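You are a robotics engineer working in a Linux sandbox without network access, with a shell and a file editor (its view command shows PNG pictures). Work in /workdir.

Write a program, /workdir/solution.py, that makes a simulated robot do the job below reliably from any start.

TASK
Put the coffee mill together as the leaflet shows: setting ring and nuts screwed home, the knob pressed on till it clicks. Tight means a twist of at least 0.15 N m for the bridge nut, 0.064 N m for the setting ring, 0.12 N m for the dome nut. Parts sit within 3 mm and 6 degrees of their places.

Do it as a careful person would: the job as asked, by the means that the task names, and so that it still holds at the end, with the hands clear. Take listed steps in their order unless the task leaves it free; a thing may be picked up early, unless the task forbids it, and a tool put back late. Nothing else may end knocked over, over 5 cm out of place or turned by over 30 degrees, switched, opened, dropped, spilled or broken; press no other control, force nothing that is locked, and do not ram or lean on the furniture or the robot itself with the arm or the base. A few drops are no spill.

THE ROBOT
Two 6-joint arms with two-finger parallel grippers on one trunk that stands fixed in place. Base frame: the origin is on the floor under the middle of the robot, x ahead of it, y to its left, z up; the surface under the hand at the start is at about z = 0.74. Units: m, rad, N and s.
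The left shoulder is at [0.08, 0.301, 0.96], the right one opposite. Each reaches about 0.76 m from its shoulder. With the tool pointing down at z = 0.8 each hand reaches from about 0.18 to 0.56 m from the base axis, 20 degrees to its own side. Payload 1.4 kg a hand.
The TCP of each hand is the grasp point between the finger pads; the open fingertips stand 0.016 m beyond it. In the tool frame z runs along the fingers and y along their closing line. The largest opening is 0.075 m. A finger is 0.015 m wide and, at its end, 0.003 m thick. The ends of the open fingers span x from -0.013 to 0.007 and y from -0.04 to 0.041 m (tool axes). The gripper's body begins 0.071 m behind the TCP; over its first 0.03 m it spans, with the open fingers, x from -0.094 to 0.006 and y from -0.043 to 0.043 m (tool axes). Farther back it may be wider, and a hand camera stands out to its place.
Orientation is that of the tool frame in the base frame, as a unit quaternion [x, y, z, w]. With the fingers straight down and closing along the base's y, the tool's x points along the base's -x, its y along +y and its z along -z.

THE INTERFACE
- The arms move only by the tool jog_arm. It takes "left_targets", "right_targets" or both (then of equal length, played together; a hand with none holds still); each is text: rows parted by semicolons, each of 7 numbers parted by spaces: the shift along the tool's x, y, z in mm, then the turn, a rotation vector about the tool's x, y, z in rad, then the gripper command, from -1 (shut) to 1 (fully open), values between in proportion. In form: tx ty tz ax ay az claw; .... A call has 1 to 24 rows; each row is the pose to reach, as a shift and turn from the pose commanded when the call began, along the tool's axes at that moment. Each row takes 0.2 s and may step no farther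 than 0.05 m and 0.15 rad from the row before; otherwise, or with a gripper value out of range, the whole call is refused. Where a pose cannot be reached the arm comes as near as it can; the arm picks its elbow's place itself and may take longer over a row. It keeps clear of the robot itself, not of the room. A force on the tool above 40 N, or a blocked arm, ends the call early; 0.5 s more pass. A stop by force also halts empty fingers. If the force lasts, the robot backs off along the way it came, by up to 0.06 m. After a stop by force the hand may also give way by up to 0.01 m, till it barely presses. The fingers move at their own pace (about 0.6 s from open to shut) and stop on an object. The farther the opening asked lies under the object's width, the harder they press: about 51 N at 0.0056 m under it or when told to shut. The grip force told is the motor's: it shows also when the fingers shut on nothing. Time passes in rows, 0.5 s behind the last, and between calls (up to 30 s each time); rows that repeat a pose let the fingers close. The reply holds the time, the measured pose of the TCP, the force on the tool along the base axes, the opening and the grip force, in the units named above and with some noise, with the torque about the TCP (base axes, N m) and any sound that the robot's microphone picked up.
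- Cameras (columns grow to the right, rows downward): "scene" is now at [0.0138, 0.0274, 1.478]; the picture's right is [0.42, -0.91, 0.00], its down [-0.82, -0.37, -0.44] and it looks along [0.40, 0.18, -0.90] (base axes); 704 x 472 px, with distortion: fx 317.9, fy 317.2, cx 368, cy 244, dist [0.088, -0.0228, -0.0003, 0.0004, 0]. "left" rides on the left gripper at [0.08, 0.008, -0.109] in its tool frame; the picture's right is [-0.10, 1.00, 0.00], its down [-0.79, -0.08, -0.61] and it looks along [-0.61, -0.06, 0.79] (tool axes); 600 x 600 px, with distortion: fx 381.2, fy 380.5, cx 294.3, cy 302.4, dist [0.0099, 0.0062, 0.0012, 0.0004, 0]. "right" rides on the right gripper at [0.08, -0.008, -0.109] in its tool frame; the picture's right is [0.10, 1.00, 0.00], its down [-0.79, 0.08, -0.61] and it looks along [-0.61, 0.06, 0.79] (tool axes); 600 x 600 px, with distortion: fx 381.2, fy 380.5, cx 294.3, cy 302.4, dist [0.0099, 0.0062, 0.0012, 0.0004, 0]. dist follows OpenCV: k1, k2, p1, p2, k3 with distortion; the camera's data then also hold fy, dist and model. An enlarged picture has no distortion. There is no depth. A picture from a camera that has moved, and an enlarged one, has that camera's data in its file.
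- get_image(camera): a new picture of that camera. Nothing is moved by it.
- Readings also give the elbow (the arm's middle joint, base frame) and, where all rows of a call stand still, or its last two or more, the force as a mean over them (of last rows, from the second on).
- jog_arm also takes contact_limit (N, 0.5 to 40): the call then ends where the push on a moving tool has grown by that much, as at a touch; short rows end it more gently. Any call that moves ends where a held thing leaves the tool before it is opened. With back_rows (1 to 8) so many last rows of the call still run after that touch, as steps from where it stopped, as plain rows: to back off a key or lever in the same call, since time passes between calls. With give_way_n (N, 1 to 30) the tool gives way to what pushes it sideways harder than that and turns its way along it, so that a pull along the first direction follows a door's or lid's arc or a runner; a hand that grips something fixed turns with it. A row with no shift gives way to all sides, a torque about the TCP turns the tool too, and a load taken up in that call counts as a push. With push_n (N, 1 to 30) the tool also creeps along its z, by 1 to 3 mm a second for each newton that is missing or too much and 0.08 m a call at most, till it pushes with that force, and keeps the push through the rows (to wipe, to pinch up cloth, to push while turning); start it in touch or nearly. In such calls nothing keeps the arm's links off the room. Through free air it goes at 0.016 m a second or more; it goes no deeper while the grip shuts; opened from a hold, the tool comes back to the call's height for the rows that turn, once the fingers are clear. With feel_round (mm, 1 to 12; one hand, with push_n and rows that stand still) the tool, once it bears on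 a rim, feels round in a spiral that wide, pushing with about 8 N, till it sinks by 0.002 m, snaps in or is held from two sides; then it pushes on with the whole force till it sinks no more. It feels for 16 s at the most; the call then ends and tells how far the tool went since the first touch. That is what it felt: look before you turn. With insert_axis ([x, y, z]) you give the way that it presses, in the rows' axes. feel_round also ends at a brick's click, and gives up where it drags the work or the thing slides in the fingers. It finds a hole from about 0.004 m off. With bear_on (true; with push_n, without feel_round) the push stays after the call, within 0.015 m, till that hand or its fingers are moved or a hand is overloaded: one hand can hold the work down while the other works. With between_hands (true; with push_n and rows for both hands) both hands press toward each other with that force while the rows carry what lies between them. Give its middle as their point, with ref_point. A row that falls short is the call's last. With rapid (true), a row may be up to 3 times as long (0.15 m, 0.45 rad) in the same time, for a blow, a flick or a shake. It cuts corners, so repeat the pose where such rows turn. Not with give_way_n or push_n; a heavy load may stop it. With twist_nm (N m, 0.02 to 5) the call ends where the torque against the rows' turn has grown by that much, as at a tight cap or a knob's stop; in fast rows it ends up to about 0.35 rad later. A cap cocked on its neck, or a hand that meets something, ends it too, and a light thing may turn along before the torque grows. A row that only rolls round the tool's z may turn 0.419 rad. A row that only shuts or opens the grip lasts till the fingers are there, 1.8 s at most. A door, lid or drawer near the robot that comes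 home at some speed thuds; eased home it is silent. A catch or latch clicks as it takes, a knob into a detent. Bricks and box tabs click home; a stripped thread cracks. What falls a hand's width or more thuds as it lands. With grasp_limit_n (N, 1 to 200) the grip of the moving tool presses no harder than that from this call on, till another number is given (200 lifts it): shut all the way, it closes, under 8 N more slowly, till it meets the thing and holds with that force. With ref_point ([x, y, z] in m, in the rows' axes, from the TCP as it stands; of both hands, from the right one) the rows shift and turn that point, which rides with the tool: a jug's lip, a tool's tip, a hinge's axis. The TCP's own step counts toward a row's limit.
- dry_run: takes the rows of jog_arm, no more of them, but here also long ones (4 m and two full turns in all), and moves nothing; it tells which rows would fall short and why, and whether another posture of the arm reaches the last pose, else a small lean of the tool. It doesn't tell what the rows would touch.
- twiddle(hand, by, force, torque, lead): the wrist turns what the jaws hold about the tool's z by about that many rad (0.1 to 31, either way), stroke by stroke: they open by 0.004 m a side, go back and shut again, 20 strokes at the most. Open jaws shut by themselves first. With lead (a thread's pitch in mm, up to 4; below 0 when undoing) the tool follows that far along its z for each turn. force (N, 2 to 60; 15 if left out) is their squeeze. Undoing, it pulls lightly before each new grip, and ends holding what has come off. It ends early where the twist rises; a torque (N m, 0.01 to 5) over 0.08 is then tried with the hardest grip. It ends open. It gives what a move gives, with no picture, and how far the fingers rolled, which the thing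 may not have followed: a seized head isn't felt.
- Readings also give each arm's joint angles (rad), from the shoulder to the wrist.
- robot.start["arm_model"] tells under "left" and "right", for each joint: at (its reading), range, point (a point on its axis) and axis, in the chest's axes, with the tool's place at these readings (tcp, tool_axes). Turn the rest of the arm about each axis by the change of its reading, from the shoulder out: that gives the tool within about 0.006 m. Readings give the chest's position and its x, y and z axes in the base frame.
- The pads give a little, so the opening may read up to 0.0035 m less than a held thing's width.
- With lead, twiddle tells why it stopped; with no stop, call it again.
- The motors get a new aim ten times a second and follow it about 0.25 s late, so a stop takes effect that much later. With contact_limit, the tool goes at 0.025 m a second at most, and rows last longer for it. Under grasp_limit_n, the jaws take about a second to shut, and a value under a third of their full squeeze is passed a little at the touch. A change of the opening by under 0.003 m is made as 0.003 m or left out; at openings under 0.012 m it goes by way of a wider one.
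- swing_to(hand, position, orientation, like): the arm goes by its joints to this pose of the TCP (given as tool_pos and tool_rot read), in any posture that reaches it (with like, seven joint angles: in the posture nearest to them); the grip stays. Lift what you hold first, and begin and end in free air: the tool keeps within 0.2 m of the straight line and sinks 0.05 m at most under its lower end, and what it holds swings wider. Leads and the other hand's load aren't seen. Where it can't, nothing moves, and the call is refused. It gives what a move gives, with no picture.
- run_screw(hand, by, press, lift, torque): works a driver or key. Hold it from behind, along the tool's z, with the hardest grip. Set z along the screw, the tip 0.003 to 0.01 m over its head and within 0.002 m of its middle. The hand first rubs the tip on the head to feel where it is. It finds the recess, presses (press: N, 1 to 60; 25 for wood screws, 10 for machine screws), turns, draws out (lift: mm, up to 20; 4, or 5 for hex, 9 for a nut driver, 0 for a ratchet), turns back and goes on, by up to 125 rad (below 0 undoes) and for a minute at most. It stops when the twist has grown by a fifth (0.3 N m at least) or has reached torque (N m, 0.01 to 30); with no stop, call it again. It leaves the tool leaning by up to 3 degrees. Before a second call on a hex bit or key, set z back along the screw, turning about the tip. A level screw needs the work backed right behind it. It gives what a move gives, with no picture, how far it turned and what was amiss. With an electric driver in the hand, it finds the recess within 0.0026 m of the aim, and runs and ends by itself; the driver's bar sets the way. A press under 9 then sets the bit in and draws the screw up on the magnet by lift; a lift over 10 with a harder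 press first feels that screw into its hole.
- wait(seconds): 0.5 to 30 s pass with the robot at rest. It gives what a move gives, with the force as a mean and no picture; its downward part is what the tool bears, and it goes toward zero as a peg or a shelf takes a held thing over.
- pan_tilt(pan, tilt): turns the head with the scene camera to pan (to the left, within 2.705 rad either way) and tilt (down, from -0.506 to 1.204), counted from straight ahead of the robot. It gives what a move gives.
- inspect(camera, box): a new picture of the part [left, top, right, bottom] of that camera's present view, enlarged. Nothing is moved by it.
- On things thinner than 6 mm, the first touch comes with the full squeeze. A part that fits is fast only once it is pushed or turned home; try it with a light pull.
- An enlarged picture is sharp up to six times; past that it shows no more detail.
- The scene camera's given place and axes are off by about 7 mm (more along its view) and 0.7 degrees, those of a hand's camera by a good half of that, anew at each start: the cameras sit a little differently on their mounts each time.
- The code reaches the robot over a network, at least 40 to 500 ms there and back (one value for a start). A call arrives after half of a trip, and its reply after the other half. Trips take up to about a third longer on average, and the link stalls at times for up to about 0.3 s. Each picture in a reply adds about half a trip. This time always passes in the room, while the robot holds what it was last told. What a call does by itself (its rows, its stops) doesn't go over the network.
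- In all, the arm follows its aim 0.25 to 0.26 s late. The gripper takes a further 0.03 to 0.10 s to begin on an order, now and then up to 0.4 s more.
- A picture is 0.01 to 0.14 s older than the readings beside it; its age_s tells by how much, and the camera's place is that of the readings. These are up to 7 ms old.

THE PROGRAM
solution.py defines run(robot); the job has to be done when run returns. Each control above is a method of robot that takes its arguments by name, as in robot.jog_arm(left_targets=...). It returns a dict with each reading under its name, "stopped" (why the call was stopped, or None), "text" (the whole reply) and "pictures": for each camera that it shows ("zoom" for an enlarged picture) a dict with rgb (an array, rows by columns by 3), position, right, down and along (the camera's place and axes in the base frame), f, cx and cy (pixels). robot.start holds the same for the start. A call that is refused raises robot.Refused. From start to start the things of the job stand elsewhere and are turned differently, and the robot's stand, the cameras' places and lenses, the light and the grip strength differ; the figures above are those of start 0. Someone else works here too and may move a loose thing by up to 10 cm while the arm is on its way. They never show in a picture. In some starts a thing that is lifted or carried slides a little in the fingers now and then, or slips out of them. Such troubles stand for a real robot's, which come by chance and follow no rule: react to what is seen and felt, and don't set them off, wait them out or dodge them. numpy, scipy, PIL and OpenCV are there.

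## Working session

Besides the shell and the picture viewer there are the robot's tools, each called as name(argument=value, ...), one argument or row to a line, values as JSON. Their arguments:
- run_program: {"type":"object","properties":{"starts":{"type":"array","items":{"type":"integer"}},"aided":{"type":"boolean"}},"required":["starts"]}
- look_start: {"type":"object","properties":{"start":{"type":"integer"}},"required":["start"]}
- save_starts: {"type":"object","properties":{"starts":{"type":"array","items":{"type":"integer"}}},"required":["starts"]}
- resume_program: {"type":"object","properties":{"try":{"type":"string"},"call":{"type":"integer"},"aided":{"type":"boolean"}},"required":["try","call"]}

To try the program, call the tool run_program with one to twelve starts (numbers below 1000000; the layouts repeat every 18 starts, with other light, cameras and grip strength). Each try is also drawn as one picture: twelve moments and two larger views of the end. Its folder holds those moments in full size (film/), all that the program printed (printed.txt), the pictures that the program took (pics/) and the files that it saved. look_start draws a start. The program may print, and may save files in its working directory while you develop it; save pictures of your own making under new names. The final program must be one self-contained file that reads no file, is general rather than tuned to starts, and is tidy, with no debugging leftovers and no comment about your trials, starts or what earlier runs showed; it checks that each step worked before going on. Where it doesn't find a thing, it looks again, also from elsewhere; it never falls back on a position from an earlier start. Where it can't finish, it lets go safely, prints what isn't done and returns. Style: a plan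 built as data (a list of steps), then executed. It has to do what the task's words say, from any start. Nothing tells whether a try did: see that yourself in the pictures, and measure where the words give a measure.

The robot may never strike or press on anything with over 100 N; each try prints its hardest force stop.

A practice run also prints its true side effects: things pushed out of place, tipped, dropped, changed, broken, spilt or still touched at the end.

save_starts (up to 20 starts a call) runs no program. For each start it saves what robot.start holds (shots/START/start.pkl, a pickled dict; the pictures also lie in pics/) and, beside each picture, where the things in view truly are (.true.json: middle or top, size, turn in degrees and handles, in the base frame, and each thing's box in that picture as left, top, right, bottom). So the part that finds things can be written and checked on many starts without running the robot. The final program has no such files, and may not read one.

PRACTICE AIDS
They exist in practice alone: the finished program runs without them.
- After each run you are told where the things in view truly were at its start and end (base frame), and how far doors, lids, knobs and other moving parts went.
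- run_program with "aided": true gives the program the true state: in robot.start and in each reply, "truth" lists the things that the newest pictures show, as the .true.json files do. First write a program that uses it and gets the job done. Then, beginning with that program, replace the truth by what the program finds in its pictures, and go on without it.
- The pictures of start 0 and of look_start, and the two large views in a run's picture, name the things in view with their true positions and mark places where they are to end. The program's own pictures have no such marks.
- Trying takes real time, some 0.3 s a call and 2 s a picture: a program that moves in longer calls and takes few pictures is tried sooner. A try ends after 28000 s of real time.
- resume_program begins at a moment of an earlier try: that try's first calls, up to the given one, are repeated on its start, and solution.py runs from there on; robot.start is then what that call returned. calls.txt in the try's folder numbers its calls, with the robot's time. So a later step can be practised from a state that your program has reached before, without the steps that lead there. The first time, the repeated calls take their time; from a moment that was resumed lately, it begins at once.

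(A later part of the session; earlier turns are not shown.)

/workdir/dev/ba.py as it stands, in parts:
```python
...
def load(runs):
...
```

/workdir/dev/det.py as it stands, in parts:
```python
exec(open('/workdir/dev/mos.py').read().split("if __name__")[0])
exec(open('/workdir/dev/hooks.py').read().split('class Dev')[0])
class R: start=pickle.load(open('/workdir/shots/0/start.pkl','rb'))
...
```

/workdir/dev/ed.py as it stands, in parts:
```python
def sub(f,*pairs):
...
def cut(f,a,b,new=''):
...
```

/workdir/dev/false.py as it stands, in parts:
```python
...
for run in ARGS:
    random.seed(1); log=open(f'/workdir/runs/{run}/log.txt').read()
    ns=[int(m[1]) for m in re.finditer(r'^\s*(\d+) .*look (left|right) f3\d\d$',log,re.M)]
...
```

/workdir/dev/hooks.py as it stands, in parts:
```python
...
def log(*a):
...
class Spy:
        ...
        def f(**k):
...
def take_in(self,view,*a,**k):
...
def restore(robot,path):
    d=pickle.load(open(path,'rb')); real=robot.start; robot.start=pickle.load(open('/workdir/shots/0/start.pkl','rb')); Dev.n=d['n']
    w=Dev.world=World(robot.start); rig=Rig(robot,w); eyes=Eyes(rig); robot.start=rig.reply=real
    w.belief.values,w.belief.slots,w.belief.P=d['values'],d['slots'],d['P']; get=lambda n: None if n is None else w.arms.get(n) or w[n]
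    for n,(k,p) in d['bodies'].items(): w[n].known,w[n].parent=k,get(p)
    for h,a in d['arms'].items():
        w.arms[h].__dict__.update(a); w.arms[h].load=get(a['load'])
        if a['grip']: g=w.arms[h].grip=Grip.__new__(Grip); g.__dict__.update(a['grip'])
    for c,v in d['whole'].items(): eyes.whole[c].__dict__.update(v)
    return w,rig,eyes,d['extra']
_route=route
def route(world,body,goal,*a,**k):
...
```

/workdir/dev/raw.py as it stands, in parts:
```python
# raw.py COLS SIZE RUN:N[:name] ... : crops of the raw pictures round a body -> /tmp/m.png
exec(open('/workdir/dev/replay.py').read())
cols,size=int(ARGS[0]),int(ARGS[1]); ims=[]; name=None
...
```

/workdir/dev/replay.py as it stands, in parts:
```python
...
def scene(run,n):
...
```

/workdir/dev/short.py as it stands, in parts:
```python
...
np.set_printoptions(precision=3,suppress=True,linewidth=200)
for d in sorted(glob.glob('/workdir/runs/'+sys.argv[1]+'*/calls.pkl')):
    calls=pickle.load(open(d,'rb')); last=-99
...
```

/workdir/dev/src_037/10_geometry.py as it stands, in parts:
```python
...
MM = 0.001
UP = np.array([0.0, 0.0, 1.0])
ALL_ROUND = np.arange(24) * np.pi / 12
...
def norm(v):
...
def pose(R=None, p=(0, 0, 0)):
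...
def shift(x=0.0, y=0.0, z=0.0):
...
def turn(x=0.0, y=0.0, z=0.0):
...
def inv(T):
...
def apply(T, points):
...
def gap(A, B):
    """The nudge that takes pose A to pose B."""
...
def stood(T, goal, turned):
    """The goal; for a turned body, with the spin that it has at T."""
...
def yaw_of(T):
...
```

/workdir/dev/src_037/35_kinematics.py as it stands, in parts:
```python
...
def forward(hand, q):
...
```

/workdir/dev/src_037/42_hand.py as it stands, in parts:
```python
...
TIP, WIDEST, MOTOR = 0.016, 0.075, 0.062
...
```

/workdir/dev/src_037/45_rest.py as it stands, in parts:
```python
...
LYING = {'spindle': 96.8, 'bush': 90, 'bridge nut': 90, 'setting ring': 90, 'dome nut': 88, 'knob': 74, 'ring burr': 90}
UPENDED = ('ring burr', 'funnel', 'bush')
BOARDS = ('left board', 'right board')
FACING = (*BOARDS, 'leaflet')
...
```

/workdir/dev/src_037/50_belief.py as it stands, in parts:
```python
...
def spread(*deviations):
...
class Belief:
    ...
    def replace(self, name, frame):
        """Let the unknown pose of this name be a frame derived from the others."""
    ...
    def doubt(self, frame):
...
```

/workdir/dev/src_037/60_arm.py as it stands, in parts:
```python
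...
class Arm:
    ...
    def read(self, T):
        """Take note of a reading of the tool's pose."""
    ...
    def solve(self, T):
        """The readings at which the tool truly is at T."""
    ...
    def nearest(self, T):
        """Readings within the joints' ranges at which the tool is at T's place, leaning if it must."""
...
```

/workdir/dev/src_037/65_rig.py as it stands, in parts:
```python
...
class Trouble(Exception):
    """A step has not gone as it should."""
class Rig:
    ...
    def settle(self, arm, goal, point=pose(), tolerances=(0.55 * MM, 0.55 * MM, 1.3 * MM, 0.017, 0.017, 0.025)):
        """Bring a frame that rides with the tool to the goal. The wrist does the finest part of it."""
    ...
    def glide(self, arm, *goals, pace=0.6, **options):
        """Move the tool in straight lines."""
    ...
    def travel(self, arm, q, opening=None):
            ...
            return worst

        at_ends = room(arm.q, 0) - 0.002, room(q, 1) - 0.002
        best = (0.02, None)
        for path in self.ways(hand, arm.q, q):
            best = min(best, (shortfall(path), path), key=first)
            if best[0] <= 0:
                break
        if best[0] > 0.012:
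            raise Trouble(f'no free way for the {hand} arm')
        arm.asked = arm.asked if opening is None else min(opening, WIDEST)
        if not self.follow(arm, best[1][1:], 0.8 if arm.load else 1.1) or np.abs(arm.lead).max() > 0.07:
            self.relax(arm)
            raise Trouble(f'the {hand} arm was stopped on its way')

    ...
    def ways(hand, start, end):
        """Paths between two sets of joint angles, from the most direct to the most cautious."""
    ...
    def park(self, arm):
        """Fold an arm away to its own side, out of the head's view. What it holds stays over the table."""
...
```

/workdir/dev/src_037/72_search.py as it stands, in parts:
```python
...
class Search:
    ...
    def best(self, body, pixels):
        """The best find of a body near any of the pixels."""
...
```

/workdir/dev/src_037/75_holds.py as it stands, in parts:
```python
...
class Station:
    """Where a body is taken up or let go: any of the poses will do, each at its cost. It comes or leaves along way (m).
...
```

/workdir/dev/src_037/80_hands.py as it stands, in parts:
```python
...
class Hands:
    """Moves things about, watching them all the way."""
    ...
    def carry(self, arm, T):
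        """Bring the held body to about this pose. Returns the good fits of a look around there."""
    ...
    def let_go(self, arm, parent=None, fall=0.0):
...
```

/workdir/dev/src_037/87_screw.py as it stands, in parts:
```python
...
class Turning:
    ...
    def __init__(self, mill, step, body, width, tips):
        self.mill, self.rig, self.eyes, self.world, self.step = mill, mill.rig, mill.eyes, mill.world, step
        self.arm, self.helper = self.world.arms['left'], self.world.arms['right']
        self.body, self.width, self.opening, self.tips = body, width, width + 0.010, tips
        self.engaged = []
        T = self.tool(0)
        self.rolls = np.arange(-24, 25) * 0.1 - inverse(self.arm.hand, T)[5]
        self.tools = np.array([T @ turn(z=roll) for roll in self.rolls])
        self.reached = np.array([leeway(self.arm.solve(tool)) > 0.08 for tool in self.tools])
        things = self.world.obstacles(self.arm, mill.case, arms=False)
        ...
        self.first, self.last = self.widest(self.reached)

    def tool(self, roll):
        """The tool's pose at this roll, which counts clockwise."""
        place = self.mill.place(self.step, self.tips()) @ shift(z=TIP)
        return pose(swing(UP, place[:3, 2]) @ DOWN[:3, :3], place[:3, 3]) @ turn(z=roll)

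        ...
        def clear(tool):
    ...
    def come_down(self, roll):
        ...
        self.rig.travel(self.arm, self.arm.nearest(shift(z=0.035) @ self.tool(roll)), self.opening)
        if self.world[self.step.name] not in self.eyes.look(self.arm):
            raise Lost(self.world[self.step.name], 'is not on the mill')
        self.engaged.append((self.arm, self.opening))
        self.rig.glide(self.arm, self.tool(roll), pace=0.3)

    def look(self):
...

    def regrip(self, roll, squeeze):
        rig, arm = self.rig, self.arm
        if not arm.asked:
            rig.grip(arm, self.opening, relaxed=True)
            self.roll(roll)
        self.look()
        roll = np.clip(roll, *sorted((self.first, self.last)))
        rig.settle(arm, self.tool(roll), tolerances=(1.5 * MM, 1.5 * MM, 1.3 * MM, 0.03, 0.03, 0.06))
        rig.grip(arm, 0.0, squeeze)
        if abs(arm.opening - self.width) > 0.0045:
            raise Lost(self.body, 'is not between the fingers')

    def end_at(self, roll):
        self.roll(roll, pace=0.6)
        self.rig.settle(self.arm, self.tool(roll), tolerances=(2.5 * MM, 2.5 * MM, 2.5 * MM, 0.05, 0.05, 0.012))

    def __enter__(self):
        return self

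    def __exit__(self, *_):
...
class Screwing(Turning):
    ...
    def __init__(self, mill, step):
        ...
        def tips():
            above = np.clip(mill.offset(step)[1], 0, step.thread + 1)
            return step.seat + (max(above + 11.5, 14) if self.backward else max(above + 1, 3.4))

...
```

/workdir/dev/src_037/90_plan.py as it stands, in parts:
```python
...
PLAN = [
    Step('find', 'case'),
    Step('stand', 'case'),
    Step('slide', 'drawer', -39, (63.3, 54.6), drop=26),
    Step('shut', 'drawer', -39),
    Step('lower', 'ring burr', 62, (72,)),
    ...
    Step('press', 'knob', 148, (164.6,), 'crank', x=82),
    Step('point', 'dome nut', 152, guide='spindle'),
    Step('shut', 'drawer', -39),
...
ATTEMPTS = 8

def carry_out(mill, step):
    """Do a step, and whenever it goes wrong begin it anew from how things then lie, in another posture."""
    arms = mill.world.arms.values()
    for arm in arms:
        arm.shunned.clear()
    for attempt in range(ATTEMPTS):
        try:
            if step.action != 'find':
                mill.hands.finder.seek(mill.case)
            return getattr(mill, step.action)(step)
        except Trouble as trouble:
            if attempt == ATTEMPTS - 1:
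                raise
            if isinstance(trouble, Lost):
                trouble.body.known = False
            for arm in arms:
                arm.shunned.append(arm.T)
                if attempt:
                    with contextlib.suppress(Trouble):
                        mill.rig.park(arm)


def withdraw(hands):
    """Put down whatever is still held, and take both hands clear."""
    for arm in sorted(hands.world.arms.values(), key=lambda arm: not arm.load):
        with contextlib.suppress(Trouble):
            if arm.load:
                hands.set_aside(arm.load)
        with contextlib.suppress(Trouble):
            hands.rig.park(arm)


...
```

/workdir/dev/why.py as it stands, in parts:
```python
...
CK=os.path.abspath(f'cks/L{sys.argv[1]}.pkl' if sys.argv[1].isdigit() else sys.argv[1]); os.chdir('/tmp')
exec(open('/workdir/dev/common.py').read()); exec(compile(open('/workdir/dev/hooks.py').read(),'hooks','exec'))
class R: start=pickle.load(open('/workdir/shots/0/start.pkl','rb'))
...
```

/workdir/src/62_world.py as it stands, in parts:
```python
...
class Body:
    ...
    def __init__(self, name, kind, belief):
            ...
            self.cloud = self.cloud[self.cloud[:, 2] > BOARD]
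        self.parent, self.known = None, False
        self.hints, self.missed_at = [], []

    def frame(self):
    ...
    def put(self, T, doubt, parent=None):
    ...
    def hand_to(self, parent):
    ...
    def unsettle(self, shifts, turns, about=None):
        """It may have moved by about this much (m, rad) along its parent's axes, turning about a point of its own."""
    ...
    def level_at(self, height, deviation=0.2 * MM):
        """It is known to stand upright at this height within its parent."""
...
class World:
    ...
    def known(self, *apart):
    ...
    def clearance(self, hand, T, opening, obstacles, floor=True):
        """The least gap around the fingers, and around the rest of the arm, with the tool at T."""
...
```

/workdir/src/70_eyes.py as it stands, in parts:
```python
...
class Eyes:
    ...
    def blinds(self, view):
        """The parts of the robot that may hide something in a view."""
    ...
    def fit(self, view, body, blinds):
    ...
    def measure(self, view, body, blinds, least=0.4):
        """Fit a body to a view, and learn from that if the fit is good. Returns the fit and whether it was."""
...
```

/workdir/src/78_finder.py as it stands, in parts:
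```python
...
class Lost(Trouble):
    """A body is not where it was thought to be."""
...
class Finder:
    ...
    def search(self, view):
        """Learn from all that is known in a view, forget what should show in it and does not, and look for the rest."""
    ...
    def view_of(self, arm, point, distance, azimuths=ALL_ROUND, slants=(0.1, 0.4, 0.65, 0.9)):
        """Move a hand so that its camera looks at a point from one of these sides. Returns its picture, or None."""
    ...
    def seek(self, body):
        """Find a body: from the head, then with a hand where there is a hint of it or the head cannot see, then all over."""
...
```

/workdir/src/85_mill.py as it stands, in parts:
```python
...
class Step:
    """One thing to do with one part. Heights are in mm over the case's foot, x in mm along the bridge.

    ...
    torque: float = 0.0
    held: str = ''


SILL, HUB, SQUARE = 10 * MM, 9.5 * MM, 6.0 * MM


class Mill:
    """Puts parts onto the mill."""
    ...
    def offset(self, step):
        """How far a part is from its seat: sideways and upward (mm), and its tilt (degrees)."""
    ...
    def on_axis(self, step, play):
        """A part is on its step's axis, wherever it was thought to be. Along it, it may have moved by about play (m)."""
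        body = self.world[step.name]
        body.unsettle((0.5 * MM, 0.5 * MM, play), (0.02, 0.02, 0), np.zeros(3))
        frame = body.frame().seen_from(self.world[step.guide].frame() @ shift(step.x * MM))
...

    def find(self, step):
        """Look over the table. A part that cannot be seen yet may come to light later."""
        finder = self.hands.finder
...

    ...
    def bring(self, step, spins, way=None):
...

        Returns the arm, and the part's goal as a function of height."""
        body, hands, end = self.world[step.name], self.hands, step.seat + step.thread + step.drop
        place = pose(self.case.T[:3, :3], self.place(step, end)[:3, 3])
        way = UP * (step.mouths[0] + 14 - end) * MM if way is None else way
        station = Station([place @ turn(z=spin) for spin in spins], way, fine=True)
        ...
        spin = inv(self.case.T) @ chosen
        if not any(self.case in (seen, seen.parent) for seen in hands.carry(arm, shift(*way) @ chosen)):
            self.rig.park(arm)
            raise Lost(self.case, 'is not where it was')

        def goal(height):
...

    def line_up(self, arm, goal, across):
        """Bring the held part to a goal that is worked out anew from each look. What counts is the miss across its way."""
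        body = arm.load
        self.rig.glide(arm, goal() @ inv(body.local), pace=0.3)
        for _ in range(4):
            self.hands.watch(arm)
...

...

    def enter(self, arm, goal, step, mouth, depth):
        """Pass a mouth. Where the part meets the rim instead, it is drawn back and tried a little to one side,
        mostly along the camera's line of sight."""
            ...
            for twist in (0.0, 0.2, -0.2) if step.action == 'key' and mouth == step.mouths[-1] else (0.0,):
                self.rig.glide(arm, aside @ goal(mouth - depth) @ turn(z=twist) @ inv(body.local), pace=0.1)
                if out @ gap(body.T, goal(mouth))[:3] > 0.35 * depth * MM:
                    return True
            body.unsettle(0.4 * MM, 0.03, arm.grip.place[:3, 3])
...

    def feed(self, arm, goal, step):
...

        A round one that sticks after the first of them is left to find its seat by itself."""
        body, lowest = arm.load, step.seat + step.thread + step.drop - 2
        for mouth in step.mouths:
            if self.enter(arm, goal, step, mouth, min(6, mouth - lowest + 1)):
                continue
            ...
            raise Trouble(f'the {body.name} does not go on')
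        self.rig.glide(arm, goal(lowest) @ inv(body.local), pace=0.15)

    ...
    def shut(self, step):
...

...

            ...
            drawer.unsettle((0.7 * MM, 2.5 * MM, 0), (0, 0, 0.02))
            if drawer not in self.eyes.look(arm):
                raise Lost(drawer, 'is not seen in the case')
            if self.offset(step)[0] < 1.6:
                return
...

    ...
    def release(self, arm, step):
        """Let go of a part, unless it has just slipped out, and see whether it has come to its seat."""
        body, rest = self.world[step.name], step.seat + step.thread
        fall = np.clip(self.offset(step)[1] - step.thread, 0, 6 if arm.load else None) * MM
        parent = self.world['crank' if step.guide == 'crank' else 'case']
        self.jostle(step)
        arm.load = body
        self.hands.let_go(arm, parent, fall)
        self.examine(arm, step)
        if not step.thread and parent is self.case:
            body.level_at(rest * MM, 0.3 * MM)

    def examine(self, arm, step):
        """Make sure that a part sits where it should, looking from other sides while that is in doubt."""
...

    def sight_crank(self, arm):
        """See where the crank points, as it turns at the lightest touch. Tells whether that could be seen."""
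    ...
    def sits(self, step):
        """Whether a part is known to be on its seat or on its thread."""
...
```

```bash
cd /workdir && cat src/35_kinematics.py src/42_hand.py | cut -c1-170; ls runs/037_start163/snap | tail -5; cat dev/common.py
```

```text
# ---------------------------------------------------------------- the arm's geometry

SIDES = {'left': -1.0, 'right': 1.0}
UPPER_ARM, FOREARM, WRIST = 0.264, np.array([-0.06, 0.245]), 0.074
TCP = np.array([0.044, 0.0, 0.1663])
LIMITS = np.array([(-1.9, 1.9), (-0.7, 2.05), (0.45, 2.8), (-1.535, 1.535), (-1.535, 1.535), (-2.059, 2.059)])


def foot(hand):
    return np.array([0.06, -0.3 * SIDES[hand], 0.96])


def about(axis, angles):
    """Rotations about x, y or z (0, 1, 2) by each of the angles."""
    i, j = (axis + 1) % 3, (axis + 2) % 3
    R = np.zeros(np.shape(angles) + (3, 3))
    R[..., axis, axis] = 1
    R[..., i, i] = R[..., j, j] = np.cos(angles)
    R[..., j, i] = np.sin(angles)
    R[..., i, j] = -R[..., j, i]
    return R


def skeleton(hand, q):
    """The tool's pose, and a point on each joint's axis with the axis itself."""
    links = ((0, 0, 0), (0.02, 0, 0), (0, 0, UPPER_ARM), (FOREARM[0], 0, FOREARM[1]), (0, 0, WRIST), (0, 0, 0))
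    R, p, points, axes = np.eye(3), foot(hand), [], []
    for link, axis, value in zip(links, (2, 1, 1, 1, 0, 2), q):
        p = p + R @ link
        R = R @ about(axis, value)
        points.append(p)
        axes.append(R[:, axis])
    return pose(R, p + R @ TCP), np.array(points), np.array(axes)


def forward(hand, q):
    return skeleton(hand, q)[0]


def jacobian(hand, q):
    T, points, axes = skeleton(hand, q)
    return np.vstack([np.cross(axes, T[:3, 3] - points).T, axes.T])


def inverse(hand, T):
    """Joint angles, elbow up, for one tool pose or many. Out of reach the arm is stretched past its limit."""
    R = T[..., :3, :3]
    wrist = T[..., :3, 3] - R @ TCP - foot(hand)
    yaw = np.arctan2(wrist[..., 1], wrist[..., 0])
    R = about(2, -yaw) @ R
    pitch = np.arctan2(R[..., 0, 2], R[..., 2, 2]) % (2 * np.pi)
    out = np.hypot(wrist[..., 0], wrist[..., 1]) - 0.02 - WRIST * np.sin(pitch)
    up = wrist[..., 2] - WRIST * np.cos(pitch)
    fore = norm(FOREARM)
    bend = np.arccos(np.clip((out ** 2 + up ** 2 - UPPER_ARM ** 2 - fore ** 2) / (2 * UPPER_ARM * fore), -1, 1))
    shoulder = np.arctan2(out, up) - np.arctan2(fore * np.sin(bend), UPPER_ARM + fore * np.cos(bend))
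    elbow = bend - np.arctan2(*FOREARM)
    return np.stack([yaw, shoulder, elbow, pitch - shoulder - elbow, -np.arcsin(np.clip(R[..., 1, 2], -1, 1)),
                     np.arctan2(R[..., 1, 0], R[..., 1, 1])], -1)


def leeway(q):
    """How far the joints are from their limits."""
    return np.minimum(q - LIMITS[:, 0], LIMITS[:, 1] - q).min(-1)


def joint_angles(hand, readings):
    """The joints' readings, counted alike for both arms."""
    yaw, shoulder, _, elbow, pitch, sway, roll = readings
    side = SIDES[hand]
    return np.array([side * yaw, shoulder, elbow, pitch, side * (sway - np.pi / 2), side * roll])


def weight_torques(hand, q):
    """What the links' weight does to each joint (N m)."""
    T, points, axes = skeleton(hand, q)
    centres = np.array([points[0], points[1:3].mean(0), points[2:4].mean(0), points[4], points[5],
                        apply(T, (-0.035, 0, -0.09))])
    weights = -9.81 * np.array([0, 1.47, 0.98, 0.47, 0.4, 0.8])[:, None] * UP
    return np.array([axes[j] @ np.cross(centres[j:] - points[j], weights[j:]).sum(0) for j in range(6)])
# ---------------------------------------------------------------- the hand and what it takes up (tool axes)

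TIP, WIDEST, MOTOR = 0.016, 0.075, 0.062
# The way from the hand's camera to the fingertips.
SIGHT = np.array([-0.555, 0.0, 0.832])
# Sections of a finger in mm: z, far edge, near edge, inner bevel, thickness at the near and far edge, bevel's start.
FINGER = np.array([(-71, -94, 7.2, 5, 25, 25, -17), (-60, -94, 7.2, 5, 25, 25, -17), (-52, -73, 7.8, 4.7, 21.4, 23.2, -17),
                   (-41, -50, 7.2, 2.6, 18.5, 19.5, -14), (-28, -36.8, 7.2, 2.2, 13, 13.7, -8.3),
                   (-11, -25.6, 6.8, 1.2, 6.3, 6.3, 0.3), (0, -19, 6.5, 0.5, 4.8, 4.5, 5.9),
                   (14.8, -6.3, 6.4, 0.7, 2.2, 2.2, 6), (16, -3.5, 4.8, 0.1, 1.3, 1.8, 3.5)], float)
# Boxes (low and high corner): palm, wrist motors, the camera's strut, the camera.
HOUSINGS = np.array([[(-95, -45, -101), (7, 45, -71)], [(-76, -32, -200), (-12, 32, -101)],
                     [(-20, -15, -130), (80, 15, -104)], [(70, -24, -135), (103, 24, -101)]]) * MM
PLATE = Shape([('black', block(-100, 158, -435, 435, 803, 866))])
PALM = Shape([('black', block(-95, 8, -58, 58, -101, -68))])
SHELL = Shape([('black', block(*(box / MM).T.ravel())) for box in HOUSINGS])
LINKS = [(radius, Shape([('black', lathe([(0, -40), (radius / MM, -40), (radius / MM, length / MM + 40),
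                                          (0, length / MM + 40)], 8))]))
         for radius, length in ((0.05, UPPER_ARM), (0.045, norm(FOREARM)), (0.042, WRIST), (0.04, MOTOR))]


def link_ends(hand, q):
    """The ends of the upper arm, the forearm, the wrist and the motor that stands out from it."""
    _, points, axes = skeleton(hand, q)
    return zip(points[1:5], [*points[2:5], points[4] - MOTOR * axes[4]])


def fingers_shape(opening):
    sections = [np.array([(far, 0), (start, 0), (near, bevel), (near, thick), (far, thick_far)]) + (0, opening / 2 / MM)
                for _, far, near, bevel, thick, thick_far, start in FINGER]
    return Shape([('black', capped(*(level((s * (1, side))[::side], z) for s, z in zip(sections, FINGER[:, 0]))))
                  for side in (-1, 1)])


def box_distance(points, low, high):
    return np.linalg.norm(np.maximum(np.maximum(low - points, points - high), 0), axis=-1)


def finger_distance(points, opening):
    """About how far points (tool axes) are from the fingers."""
    x, y, z = points.T
    far, thick = (np.interp(z, FINGER[:, 0] * MM, FINGER[:, k] * MM) for k in (1, 5))
    across = np.abs(y) - opening / 2
    outside = [np.maximum(z - TIP, -0.071 - z), np.maximum((far - x) * 0.72, x - 0.007),
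               np.maximum(-across, (across - thick) * 0.95)]
    return np.linalg.norm(np.maximum(outside, 0), axis=0) + np.minimum(np.max(outside, 0), 0)


def hand_corners(opening):
    """Points on the fingers' edges, and the corners of the housings."""
    z = np.array([16, 14.8, 8, 0, -11, -28, -44, -60])
    far, near, thick = (np.interp(z, FINGER[:, 0], FINGER[:, k]) for k in (1, 2, 5))
    fingers = [np.c_[x, side * (opening / 2 / MM + y), z] * MM for x in (far, near) for y in (0 * z, thick) for side in (-1, 1)]
    boxes = [(x, y, z) for box in HOUSINGS for x in box[:, 0] for y in box[:, 1] for z in box[:, 2]]
    return np.vstack(fingers), np.array(boxes)


def off_body(hand, q, opening):
    """How much nearer the robot lets a hand come to its plate, its mast and the arm's own shoulder."""
    (T, points, _), (fingers, boxes) = skeleton(hand, q), hand_corners(opening)
    gaps = [box_distance(apply(T, np.vstack([fingers, boxes[:16]])), PLATE.low, PLATE.high).min() - 0.002]
    for top, radius in ((points[1] + 0.016 * UP, 0.046), ((-0.03, 0, 1.4), 0.045)):
        post = apply(inv(T), np.linspace(top, (*top[:2], PLATE.high[2]), 20))
        gaps += [box_distance(post, *box).min() - radius for box in HOUSINGS]
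    return min(gaps)
1185.pkl
1186.pkl
1187.pkl
1196.pkl
1197.pkl
import pickle, glob, json, sys, time
for _f in sorted(glob.glob('/workdir/src/*.py')): exec(compile(open(_f).read(),_f,'exec'))
np.set_printoptions(precision=2, suppress=True, linewidth=200)
```

```bash
cd /tmp && cat > /tmp/w163.py <<'E'
exec(open('/workdir/dev/common.py').read()); exec(compile(open('/workdir/dev/hooks.py').read(),'hooks','exec'))
class R: start=pickle.load(open('/workdir/shots/0/start.pkl','rb'))
run='/workdir/runs/037_start163'
w,rig,eyes,k0=restore(R,run+'/ck/1192.pkl'); s=pickle.load(open(run+'/snap/1197.pkl','rb'))
w['knob'].put(s['bodies']['knob'],spread([1e-3]*6))
calls=pickle.load(open(run+'/calls.pkl','rb')); c=[c for c in calls if c['n']==1202][0]
for h,a in w.arms.items(): a.q=c['before'][h][0]; print(h,a.q)
mill=Mill(Hands(rig,eyes)); step=PLAN[16]
place=pose(mill.case.T[:3,:3],mill.place(step,148)[:3,3]); st=Station([place@turn(z=x) for x in ALL_ROUND],UP*.03,fine=True)
arm,grip,tool,stop=route(w,w['knob'],st); q=arm.nearest(tool@shift(z=-grip.back)); print(arm.hand,q,tool[:3,3],mill.case.T[:3,3])
def who(q):
    T=arm.frame(q).T; return {b.name:np.round(w.clearance(arm.hand,T,.04,apply(b.T,b.cloud),False),3) for b in w.known() if min(w.clearance(arm.hand,T,.04,apply(b.T,b.cloud),False))<.02}
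print(who(arm.solve(tool)),who(q))
for path in list(rig.ways(arm.hand,arm.q,q))[:7:3]:
    print('way')
    for a,b in zip(path,path[1:]):
        for x in np.linspace(a,b,6)[1:]: print(x,forward(arm.hand,x)[:3,3],who(x))
E
python3 /tmp/w163.py 2>&1 | head -70
```

```text
left [ 1.6   0.35  1.4   1.3  -0.   -0.  ]
right [-1.6   0.35  1.4   1.3   0.   -0.  ]
right [ 0.82  0.94  1.25  1.36 -0.1  -0.58] [ 0.29 -0.06  0.77] [0.34 0.2  0.74]
{'knob': array([0.01, 0.05])} {}
way
[-1.11  0.47  1.37  1.31 -0.02 -0.12] [ 0.21 -0.61  0.95] {}
[-0.63  0.59  1.34  1.32 -0.04 -0.23] [ 0.34 -0.51  0.92] {}
[-0.15  0.7   1.31  1.33 -0.06 -0.35] [ 0.4  -0.36  0.88] {}
[ 0.34  0.82  1.28  1.35 -0.08 -0.46] [ 0.39 -0.19  0.85] {}
[ 0.82  0.94  1.25  1.36 -0.1  -0.58] [ 0.3  -0.06  0.82] {}
way
[-1.6   0.35  1.4   1.3   0.   -0.  ] [ 0.05 -0.64  0.98] {}
[-1.6   0.35  1.4   1.3   0.   -0.  ] [ 0.05 -0.64  0.98] {}
[-1.6   0.35  1.4   1.3   0.   -0.  ] [ 0.05 -0.64  0.98] {}
[-1.6   0.35  1.4   1.3   0.   -0.  ] [ 0.05 -0.64  0.98] {}
[-1.6   0.35  1.4   1.3   0.   -0.  ] [ 0.05 -0.64  0.98] {}
[-1.11  0.45  1.34  1.33 -0.02 -0.12] [ 0.21 -0.61  0.96] {}
[-0.63  0.55  1.28  1.37 -0.04 -0.23] [ 0.34 -0.51  0.94] {}
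[-0.15  0.65  1.22  1.4  -0.06 -0.35] [ 0.41 -0.36  0.92] {}
[ 0.34  0.75  1.17  1.44 -0.08 -0.46] [ 0.4  -0.19  0.9 ] {}
[ 0.82  0.85  1.11  1.47 -0.1  -0.58] [ 0.31 -0.04  0.88] {}
[ 0.82  0.87  1.13  1.45 -0.1  -0.58] [ 0.31 -0.04  0.86] {}
[ 0.82  0.88  1.16  1.43 -0.1  -0.58] [ 0.31 -0.05  0.85] {}
[ 0.82  0.9   1.19  1.4  -0.1  -0.58] [ 0.31 -0.05  0.84] {}
[ 0.82  0.92  1.22  1.38 -0.1  -0.58] [ 0.3  -0.05  0.83] {}
[ 0.82  0.94  1.25  1.36 -0.1  -0.58] [ 0.3  -0.06  0.82] {}
way
[-1.6   0.35  1.4   1.3   0.   -0.  ] [ 0.05 -0.64  0.98] {}
[-1.6   0.35  1.4   1.3   0.   -0.  ] [ 0.05 -0.64  0.98] {}
[-1.6   0.35  1.4   1.3   0.   -0.  ] [ 0.05 -0.64  0.98] {}
[-1.6   0.35  1.4   1.3   0.   -0.  ] [ 0.05 -0.64  0.98] {}
[-1.6   0.35  1.4   1.3   0.   -0.  ] [ 0.05 -0.64  0.98] {}
[-1.6   0.35  1.4   1.3   0.   -0.  ] [ 0.05 -0.64  0.98] {}
[-1.6   0.35  1.4   1.3   0.   -0.  ] [ 0.05 -0.64  0.98] {}
[-1.6   0.35  1.4   1.3   0.   -0.  ] [ 0.05 -0.64  0.98] {}
[-1.6   0.35  1.4   1.3   0.   -0.  ] [ 0.05 -0.64  0.98] {}
[-1.6   0.35  1.4   1.3   0.   -0.  ] [ 0.05 -0.64  0.98] {}
[-1.11  0.35  1.4   1.3   0.   -0.  ] [ 0.21 -0.61  0.98] {}
[-0.63  0.35  1.4   1.3   0.   -0.  ] [ 0.33 -0.5   0.98] {}
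[-0.15  0.35  1.4   1.3   0.   -0.  ] [ 0.4  -0.35  0.98] {}
[ 0.34  0.35  1.4   1.3   0.   -0.  ] [ 0.38 -0.19  0.98] {}
[ 0.82  0.35  1.4   1.3   0.   -0.  ] [ 0.29 -0.05  0.98] {}
[ 0.82  0.45  1.31  1.33 -0.02 -0.12] [ 0.3  -0.04  0.97] {}
[ 0.82  0.55  1.21  1.37 -0.04 -0.23] [ 0.32 -0.03  0.96] {}
[ 0.82  0.64  1.12  1.4  -0.06 -0.35] [ 0.33 -0.02  0.94] {}
[ 0.82  0.74  1.02  1.44 -0.08 -0.46] [ 0.34 -0.02  0.93] {}
[ 0.82  0.84  0.93  1.47 -0.1  -0.58] [ 0.34 -0.01  0.91] {}
[ 0.82  0.84  0.93  1.47 -0.1  -0.58] [ 0.34 -0.01  0.91] {}
[ 0.82  0.84  0.93  1.47 -0.1  -0.58] [ 0.34 -0.01  0.91] {}
[ 0.82  0.84  0.93  1.47 -0.1  -0.58] [ 0.34 -0.01  0.91] {}
[ 0.82  0.84  0.93  1.47 -0.1  -0.58] [ 0.34 -0.01  0.91] {}
[ 0.82  0.84  0.93  1.47 -0.1  -0.58] [ 0.34 -0.01  0.91] {}
[ 0.82  0.86  0.99  1.45 -0.1  -0.58] [ 0.34 -0.02  0.89] {}
[ 0.82  0.88  1.06  1.43 -0.1  -0.58] [ 0.33 -0.02  0.87] {}
[ 0.82  0.9   1.12  1.4  -0.1  -0.58] [ 0.32 -0.03  0.85] {}
[ 0.82  0.92  1.18  1.38 -0.1  -0.58] [ 0.31 -0.05  0.83] {}
[ 0.82  0.94  1.25  1.36 -0.1  -0.58] [ 0.3  -0.06  0.82] {}
```

```bash
cd /tmp && python3 - <<'E'
s=open('/tmp/w163.py').read()
s=s.replace("arm,grip,tool,stop=route(w,w['knob'],st); q=arm.nearest(tool@shift(z=-grip.back))","arm=w.arms['left']; tool=forward('left',np.array([-0.9,0.58,2.07,-0.02,0.48,0.69])); q=arm.nearest(tool@shift(z=-.055))").replace("[:7:3]","[5:6]").replace("6)[1:]","4)[1:]")
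open('/tmp/w163.py','w').write(s)
E
python3 /tmp/w163.py 2>&1 | head -30
```

```text
left [ 1.6   0.35  1.4   1.3  -0.   -0.  ]
right [-1.6   0.35  1.4   1.3   0.   -0.  ]
left [-0.8   0.42  2.11  0.18  0.57  0.78] [ 0.28 -0.06  0.77] [0.34 0.2  0.74]
{'case': array([0.15, 0.02]), 'knob': array([-0.  ,  0.04])} {'case': array([0.11, 0.02]), 'crank': array([1.  , 0.01])}
way
[ 1.6   0.35  1.4   1.3  -0.   -0.  ] [0.05 0.64 0.98] {}
[ 1.6   0.35  1.4   1.3  -0.   -0.  ] [0.05 0.64 0.98] {}
[ 1.6   0.35  1.4   1.3  -0.   -0.  ] [0.05 0.64 0.98] {}
[0.8  0.3  1.55 1.1  0.19 0.26] [0.32 0.54 0.96] {}
[-0.    0.25  1.69  0.89  0.38  0.52] [0.43 0.26 0.95] {}
[-0.8   0.2   1.84  0.68  0.57  0.78] [ 0.28 -0.02  0.94] {}
[-0.8   0.27  1.93  0.51  0.57  0.78] [ 0.29 -0.03  0.9 ] {'crank': array([0.11, 0.01])}
[-0.8   0.35  2.02  0.35  0.57  0.78] [ 0.29 -0.03  0.85] {'crank': array([1., 0.])}
[-0.8   0.42  2.11  0.18  0.57  0.78] [ 0.28 -0.02  0.81] {'case': array([0.11, 0.02]), 'crank': array([1.  , 0.01])}
```

```bash
cd /workdir && python3 - <<'E'
exec(open('/workdir/dev/ed.py').read())
# 1: height retry, parts fitted earlier are never given up
sub('87_screw.py',"""        self.engaged = []
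        T = self.tool(0)""","""        self.engaged, self.higher = [], 0.0
        T = self.tool(0)""",
"self.mill.place(self.step, self.tips()) @ shift(z=TIP)","self.mill.place(self.step, self.tips()) @ shift(z=TIP + self.higher)",
"""        if self.world[self.step.name] not in self.eyes.look(self.arm):
            raise Lost(self.world[self.step.name], 'is not on the mill')
""","""        self.mill.expect(self.eyes.look(self.arm), self.world[self.step.name])
""",
"max(above + 1, 3.4))","max(above + 1, 4.5 if step.held else 3.4))")
cut('87_screw.py',"    def regrip(self","    def end_at",'''    def regrip(self, roll, squeeze):
        """Take hold anew at this roll. Fingers that shut on something wider than the part try again higher up."""
        rig, arm = self.rig, self.arm
        for _ in range(3):
            if not arm.asked:
                rig.grip(arm, self.opening, relaxed=True)
                self.roll(roll)
            self.look()
            roll = np.clip(roll, *sorted((self.first, self.last)))
            rig.settle(arm, self.tool(roll), tolerances=(1.5 * MM, 1.5 * MM, 1.3 * MM, 0.03, 0.03, 0.06))
            rig.grip(arm, 0.0, squeeze)
            if arm.opening < self.width - 0.0045:
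                raise Lost(self.body, 'is not between the fingers')
            if arm.opening < max(self.width, 0.008) + 0.002:
                return
            self.higher += 0.002
        raise Trouble(f'the fingers shut on something wider than the {self.body.name}')

''')
sub('85_mill.py',"""        if not any(self.case in (seen, seen.parent) for seen in hands.carry(arm, shift(*way) @ chosen)):
            self.rig.park(arm)
            raise Lost(self.case, 'is not where it was')
""","""        self.expect(hands.carry(arm, shift(*way) @ chosen))
""","""            if drawer not in self.eyes.look(arm):
                raise Lost(drawer, 'is not seen in the case')
""","""            self.expect(self.eyes.look(arm), drawer)
""",'''    def find(self, step):
''','''    def expect(self, seen, part=None):
        """Make sure that the mill is among the things just seen, and this part of it."""
        if not any(self.case in (body, body.parent) for body in seen):
            raise Lost(self.case, 'is not where it was')
        if part and part not in seen:
            raise Lost(part, 'is not seen on the mill')

    def find(self, step):
''')
# 2: a marginal entry is tried deeper; a part lost over its seat is looked for there
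sub('85_mill.py','''    def enter(self, arm, goal, step, mouth, depth):
''','''    def gets_past(self, arm, mouth, out, room):
        """Push the held part past a mouth, beyond which it has so much room (mm). Tells whether it went.

        One that goes only a little may be tipping over the rim, and has to follow a deeper push as well."""
        def push(depth):
            self.rig.glide(arm, shift(*-out * depth * MM) @ mouth @ inv(arm.load.local), pace=0.1)
            return out @ gap(arm.load.T, mouth)[:3] / MM

        gone = push(6)
        return gone > 2.1 and (gone > 4.2 or room < 8 or push(9) > gone + 1.2)

    def enter(self, arm, goal, step, mouth):
''','''                self.rig.glide(arm, aside @ goal(mouth - depth) @ turn(z=twist) @ inv(body.local), pace=0.1)
                if out @ gap(body.T, goal(mouth))[:3] > 0.35 * depth * MM:
''','''                if self.gets_past(arm, aside @ goal(mouth) @ turn(z=twist), out, mouth - step.end):
''',"body, lowest = arm.load, step.seat + step.thread + step.drop - 2\n        for mouth in step.mouths:\n            if self.enter(arm, goal, step, mouth, min(6, mouth - lowest + 1)):",
"body = arm.load\n        for mouth in step.mouths:\n            if self.enter(arm, goal, step, mouth):",
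"goal(lowest) @","goal(step.end - 2) @",
"""    held: str = ''
""","""    held: str = ''

    @property
    def end(self):
        \"\"\"The height at which the part is let go.\"\"\"
        return self.seat + self.thread + self.drop
""",
"""        body, hands, end = self.world[step.name], self.hands, step.seat + step.thread + step.drop
        place = pose(self.case.T[:3, :3], self.place(step, end)[:3, 3])
        way = UP * (step.mouths[0] + 14 - end) * MM if way is None else way""","""        body, hands = self.world[step.name], self.hands
        place = pose(self.case.T[:3, :3], self.place(step, step.end)[:3, 3])
        way = UP * (step.mouths[0] + 14 - step.end) * MM if way is None else way""")
sub('45_rest.py',"UPENDED = ('ring burr', 'funnel', 'bush')","UPENDED = ('ring burr', 'funnel', 'bush', 'dome nut')")
sub('65_rig.py',"""        if best[0] > 0.012:
""","""        if best[0] > 0.012:
            arm.shunned += [arm.frame(q).T] * 2
""")
sub('90_plan.py',"Step('point', 'dome nut', 152,","Step('point', 'dome nut', 153.5,")
E
grep -h -A12 "PASSED\|BLOCKED" runs/03[567]_*/log.txt | grep "PASSED\|BLOCKED" | python3 -c "
import sys,re,collections,numpy as np
d=collections.defaultdict(list)
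for l in sys.stdin:
    m=re.search(r'(PASSED|BLOCKED) ([\d.]+) \[(.*?)\]',l); v=[float(x) for x in m[3].split()]
    d[(float(m[2]),m[1])].append(v[2] if float(m[2])>65 or float(m[2])==58 else np.hypot(v[0],v[1]))
for k in sorted(d): print(k,len(d[k]),np.percentile(d[k],[0,5,25,50,75,100]).round(1))
"
```

```text
(54.6, 'PASSED') 33 [2.5 3.4 4.3 4.9 5.7 8.2]
(58.0, 'PASSED') 31 [2.8 4.  4.7 4.9 5.3 6.1]
(63.3, 'PASSED') 33 [3.1 3.5 5.4 6.5 7.2 8.6]
(72.0, 'PASSED') 33 [4.  4.6 5.7 6.2 6.5 7.8]
(75.0, 'PASSED') 12 [5.4 5.5 5.7 6.  6.3 7.6]
(80.0, 'PASSED') 31 [4.8 5.6 6.3 6.7 7.3 8.1]
(116.0, 'BLOCKED') 1 [0.7 0.7 0.7 0.7 0.7 0.7]
(116.0, 'PASSED') 29 [2.5 3.  4.3 4.9 5.4 6.2]
(128.4, 'BLOCKED') 1 [0.5 0.5 0.5 0.5 0.5 0.5]
(128.4, 'PASSED') 89 [2.4 3.4 5.1 5.6 6.3 7.9]
(136.0, 'PASSED') 58 [3.6 4.  5.  6.  6.6 7.7]
(147.0, 'PASSED') 145 [2.2 3.2 5.1 5.9 6.5 9.1]
(156.5, 'BLOCKED') 7 [-6.  -5.7 -4.9 -4.6 -3.8 -1. ]
(156.5, 'PASSED') 171 [2.3 2.9 4.9 5.9 6.6 9.8]
(157.0, 'PASSED') 61 [4.4 5.  6.3 6.9 7.9 9.6]
(164.6, 'PASSED') 22 [4.3 4.5 5.3 5.8 6.3 7.3]
```

```bash
cd /workdir && cat dev/dims.py | head -20 | cut -c1-200; cat > dev/absent.py <<'E'
exec(open('/workdir/dev/replay.py').read())
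import re,collections
out=collections.defaultdict(lambda:[[],[]])
for run in ['037_start%d'%k for k in (154,158,160,161,162,164,167,174)]:
    L=open(f'/workdir/runs/{run}/log.txt').read().splitlines(); snaps=sorted(int(f[-8:-4]) for f in glob.glob(f'/workdir/runs/{run}/snap/*.pkl'))
    begins={int(l.split()[3]):int(l.split()[0]) for l in L if ' STEP ' in l}
    for k in range(5,17):
        step=PLAN[k]
        for j,end in enumerate((begins[k],begins[k+1])):
            n=[x for x in snaps if x<=end][-1]
            w,eyes,v,s=scene(run,n); mill=Mill(Hands(eyes.rig,eyes)); b=w[step.name]
            for o in w.known(w['case']):
                if norm((o.T-w['case'].T)[:2,3])<.09 and o.kind not in FACING: o.hand_to(w['case'])
            place=mill.place(step,step.seat+(step.thread/2 if j==0 else 0))
            spin=yaw_of(inv(place)@(w['case'].T if b.kind=='bridge' else b.T))
            b.put(inv(w['case'].T)@place@turn(z=spin),spread(.0004,.0004,.002,.015,.015,.03),w['case'])
            r=eyes.measure(v,b,eyes.blinds(v))
            out[step.name][j].append(round(r.fit.quality*(r.fit.surprise<30)*(mill.sits(step) or -1),2) if r.fit and r.fit.quality else None)
for k,(a,p) in out.items(): print(k,'absent',*a,'| present',*p)
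E
python3 dev/absent.py 2>&1 | tail -14
```

```text
# python3 dev/dims.py KIND runglob... : refit the levels (z, |x|, |y| or radius) of a shape from the snapshots
exec(open('/workdir/dev/common.py').read())
from PIL import Image
import functools,os
@functools.lru_cache(None)
def pic_files(run):
    ns=[c['n'] for c in pickle.load(open(run+'/calls.pkl','rb')) if c['name'] in('inspect','get_image')]
    fs=sorted((f for f in glob.glob(run+'/pics/*.png') if not os.path.basename(f).startswith('000')),key=lambda f:int(os.path.basename(f).split('_')[0]))
    return dict(zip(ns,fs))
def load_view(run,n,camera):
    f=pic_files(run)[n]; d=json.load(open(f[:-4]+'.json')); d['rgb']=np.array(Image.open(f).convert('RGB')); v=View(d); v.camera=camera; return v
def cases(kind,runs,most=60,minzoom=1500):
    out=[]
    for run in runs:
        for f in sorted(glob.glob(run+'/snap/*.pkl')):
            s=pickle.load(open(f,'rb'))
            out+=[(run,s,c) for c in s['cases'] if c['kind']==kind and c['ok']]
    out=[o for o in out if 381/o[2]['fit'][2,3]>minzoom]
    return [out[i] for i in np.unique(np.linspace(0,len(out)-1,min(most,len(out))).astype(int))]
if __name__=='__main__':
spindle absent 0.35 0.29 0.31 0.2 0.31 0.21 0.25 0.24 | present 0.65 0.66 0.67 0.64 0.7 0.66 0.66 0.67
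funnel absent 0.13 0.17 0.16 0.14 0.11 0.08 0.14 0.16 | present 0.82 0.82 0.82 0.83 0.82 0.85 0.85 0.84
bridge absent 0.22 0.24 0.21 0.16 0.15 0.17 0.18 0.19 | present 0.66 0.64 0.69 0.66 0.69 0.73 0.72 0.69
bush absent 0.23 0.23 0.21 0.25 0.24 0.18 0.19 0.22 | present 0.78 0.82 0.81 0.81 0.79 0.86 0.75 0.87
bridge nut 1 absent 0.06 0.28 None 0.22 0.54 0.85 0.16 0.31 | present 0.62 0.6 0.62 0.63 0.66 0.66 0.65 0.63
bridge nut 2 absent None None None None None None None None | present 0.6 0.61 0.67 0.68 0.66 0.64 0.66 0.66
thrust washer absent 0.4 0.44 -0.46 -0.45 0.22 0.36 0.28 -0.49 | present 0.81 0.88 0.88 0.89 0.81 0.81 0.88 0.83
setting ring absent -0.46 0.24 0.0 0.27 0.31 0.28 0.39 0.36 | present 0.51 0.5 0.45 0.53 0.5 0.49 0.47 0.51
lock washer absent 0.33 0.81 0.23 0.28 0.21 0.17 0.24 0.17 | present 0.82 0.8 0.81 0.78 0.83 0.85 0.74 0.8
crank absent 0.4 -0.51 -0.54 0.28 0.29 0.3 -0.54 -0.6 | present 0.7 0.71 0.54 0.69 0.72 0.73 0.65 0.74
dome nut absent 0.23 0.23 0.2 0.15 0.21 0.21 0.17 0.22 | present 0.64 0.68 0.65 0.68 0.68 0.68 0.67 0.68
knob absent None None None None None None None None | present 0.7 0.54 0.66 0.51 0.7 0.69 0.68 0.66
```

```bash
cd /workdir && python3 - <<'E'
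exec(open('/workdir/dev/ed.py').read())
cut('85_mill.py',"    def examine(self","    def sight_crank",'''    def look_again(self, arm, step, play):
        """Look at a part from another side, allowing for so much play (mm). Tells how well it is seen."""
        body = self.world[step.name]
        arm.shunned.append(arm.T)
        if view := self.hands.finder.view_of(arm, apply(body.T, body.shape.centre), 0.19):
            self.eyes.take_in(view, [body])
            self.on_axis(step, play * MM)
            body.unsettle(0.3 * play * MM, 0.015 * play)
            if fit := self.eyes.look(arm, body).get(body):
                return fit.quality
        return 0.0

    def examine(self, arm, step):
        """Make sure that a part sits where it should, looking from other sides while that is in doubt."""
        body = self.world[step.name]
        self.on_axis(step, 1.5 * MM)
        seen = body in self.eyes.look(arm, body)
        for play in (1, 3, 6):
            if not (seen and self.sits(step)):
                seen |= self.look_again(arm, step, play) > 0
        if not seen:
            raise Lost(body, 'is not seen on its seat')
        if not self.sits(step):
            raise Trouble(f'the {body.name} does not sit right')

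    def regain(self, step):
        """A part that was lost sight of over its seat may well have dropped onto it. Look for it there from two sides."""
        body, bearer, seen = self.world[step.name], self.world[step.bearer], False
        if body.known or body.kind == 'drawer' or body.name not in self.world.belief.values or self.offset(step)[0] > 25:
            return
        seat = stood(body.T, self.place(step, step.seat + step.thread / 2), True)
        body.put(inv(bearer.T) @ seat, spread(0.4 * MM, 0.4 * MM, 2 * MM, 0.015, 0.015, 0.03), bearer)
        with contextlib.suppress(Trouble):
            seen = all(self.look_again(self.world.arms['left'], step, play) > (0.6 if 'washer' in body.kind else 0.44)
                       for play in (2, 1))
        body.known = seen

''')
sub('85_mill.py','''        return self.seat + self.thread + self.drop
''','''        return self.seat + self.thread + self.drop

    @property
    def bearer(self):
        """What the part moves with once it is on."""
        return 'crank' if self.guide == 'crank' else 'case'
''','''        body, rest = self.world[step.name], step.seat + step.thread
''','''        body = self.world[step.name]
''','''        parent = self.world['crank' if step.guide == 'crank' else 'case']
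''','','self.hands.let_go(arm, parent, fall)','self.hands.let_go(arm, self.world[step.bearer], fall)',
'''        if not step.thread and parent is self.case:
            body.level_at(rest * MM, 0.3 * MM)''','''        if step.action in ('lower', 'key'):
            body.level_at(step.seat * MM, 0.3 * MM)''')
cut('90_plan.py',"def carry_out","def withdraw",'''def carry_out(mill, step):
    """Do a step, and whenever it goes wrong begin it anew from how things then lie, in another posture."""
    for arm in mill.world.arms.values():
        arm.shunned.clear()
    for attempt in range(ATTEMPTS):
        try:
            if step.action != 'find':
                mill.hands.finder.seek(mill.case)
                mill.regain(step)
            getattr(mill, step.action)(step)
            mill.world[step.name].fitted = step.name != 'case'
            return
        except Trouble as trouble:
            if attempt == ATTEMPTS - 1:
                raise
            recover(mill, trouble.body if isinstance(trouble, Lost) else None, attempt > 0)


def recover(mill, lost, thoroughly):
    """Get ready for another attempt. A lost thing has to be looked for anew, unless it is already a part of the mill."""
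    for arm in mill.world.arms.values():
        arm.shunned.append(arm.T)
        if thoroughly or lost is mill.case:
            with contextlib.suppress(Trouble):
                mill.rig.park(arm)
    if lost and not lost.fitted:
        lost.known = False


''')
sub('62_world.py',"self.parent, self.known = None, False","self.parent, self.known, self.fitted = None, False, False")
sub('dev/hooks.py',"    return w,rig,eyes,d['extra']","    for st in PLAN[2:d['extra'] or 0]: w[st.name].fitted=True\n    return w,rig,eyes,d['extra']")
E
grep -n "def stood" -A8 src/10_geometry.py; python3 dev/lint.py
```

```text
75:def stood(T, goal, turned):
76-    """The goal; for a turned body, with the spin that it has at T."""
77-    return pose(swing(T[:3, 2], goal[:3, 2]) @ T[:3, :3], goal[:3, 3]) if turned else goal
78-
79-
80-def angle(a, b):
81-    return float(np.arccos(np.clip(np.dot(unit(a), unit(b)), -1, 1)))
82-
83-
shadow turned in stood
shadow turned in __init__
shadow about in unsettle
attrs never read set()
long lines [] lines 2943
```

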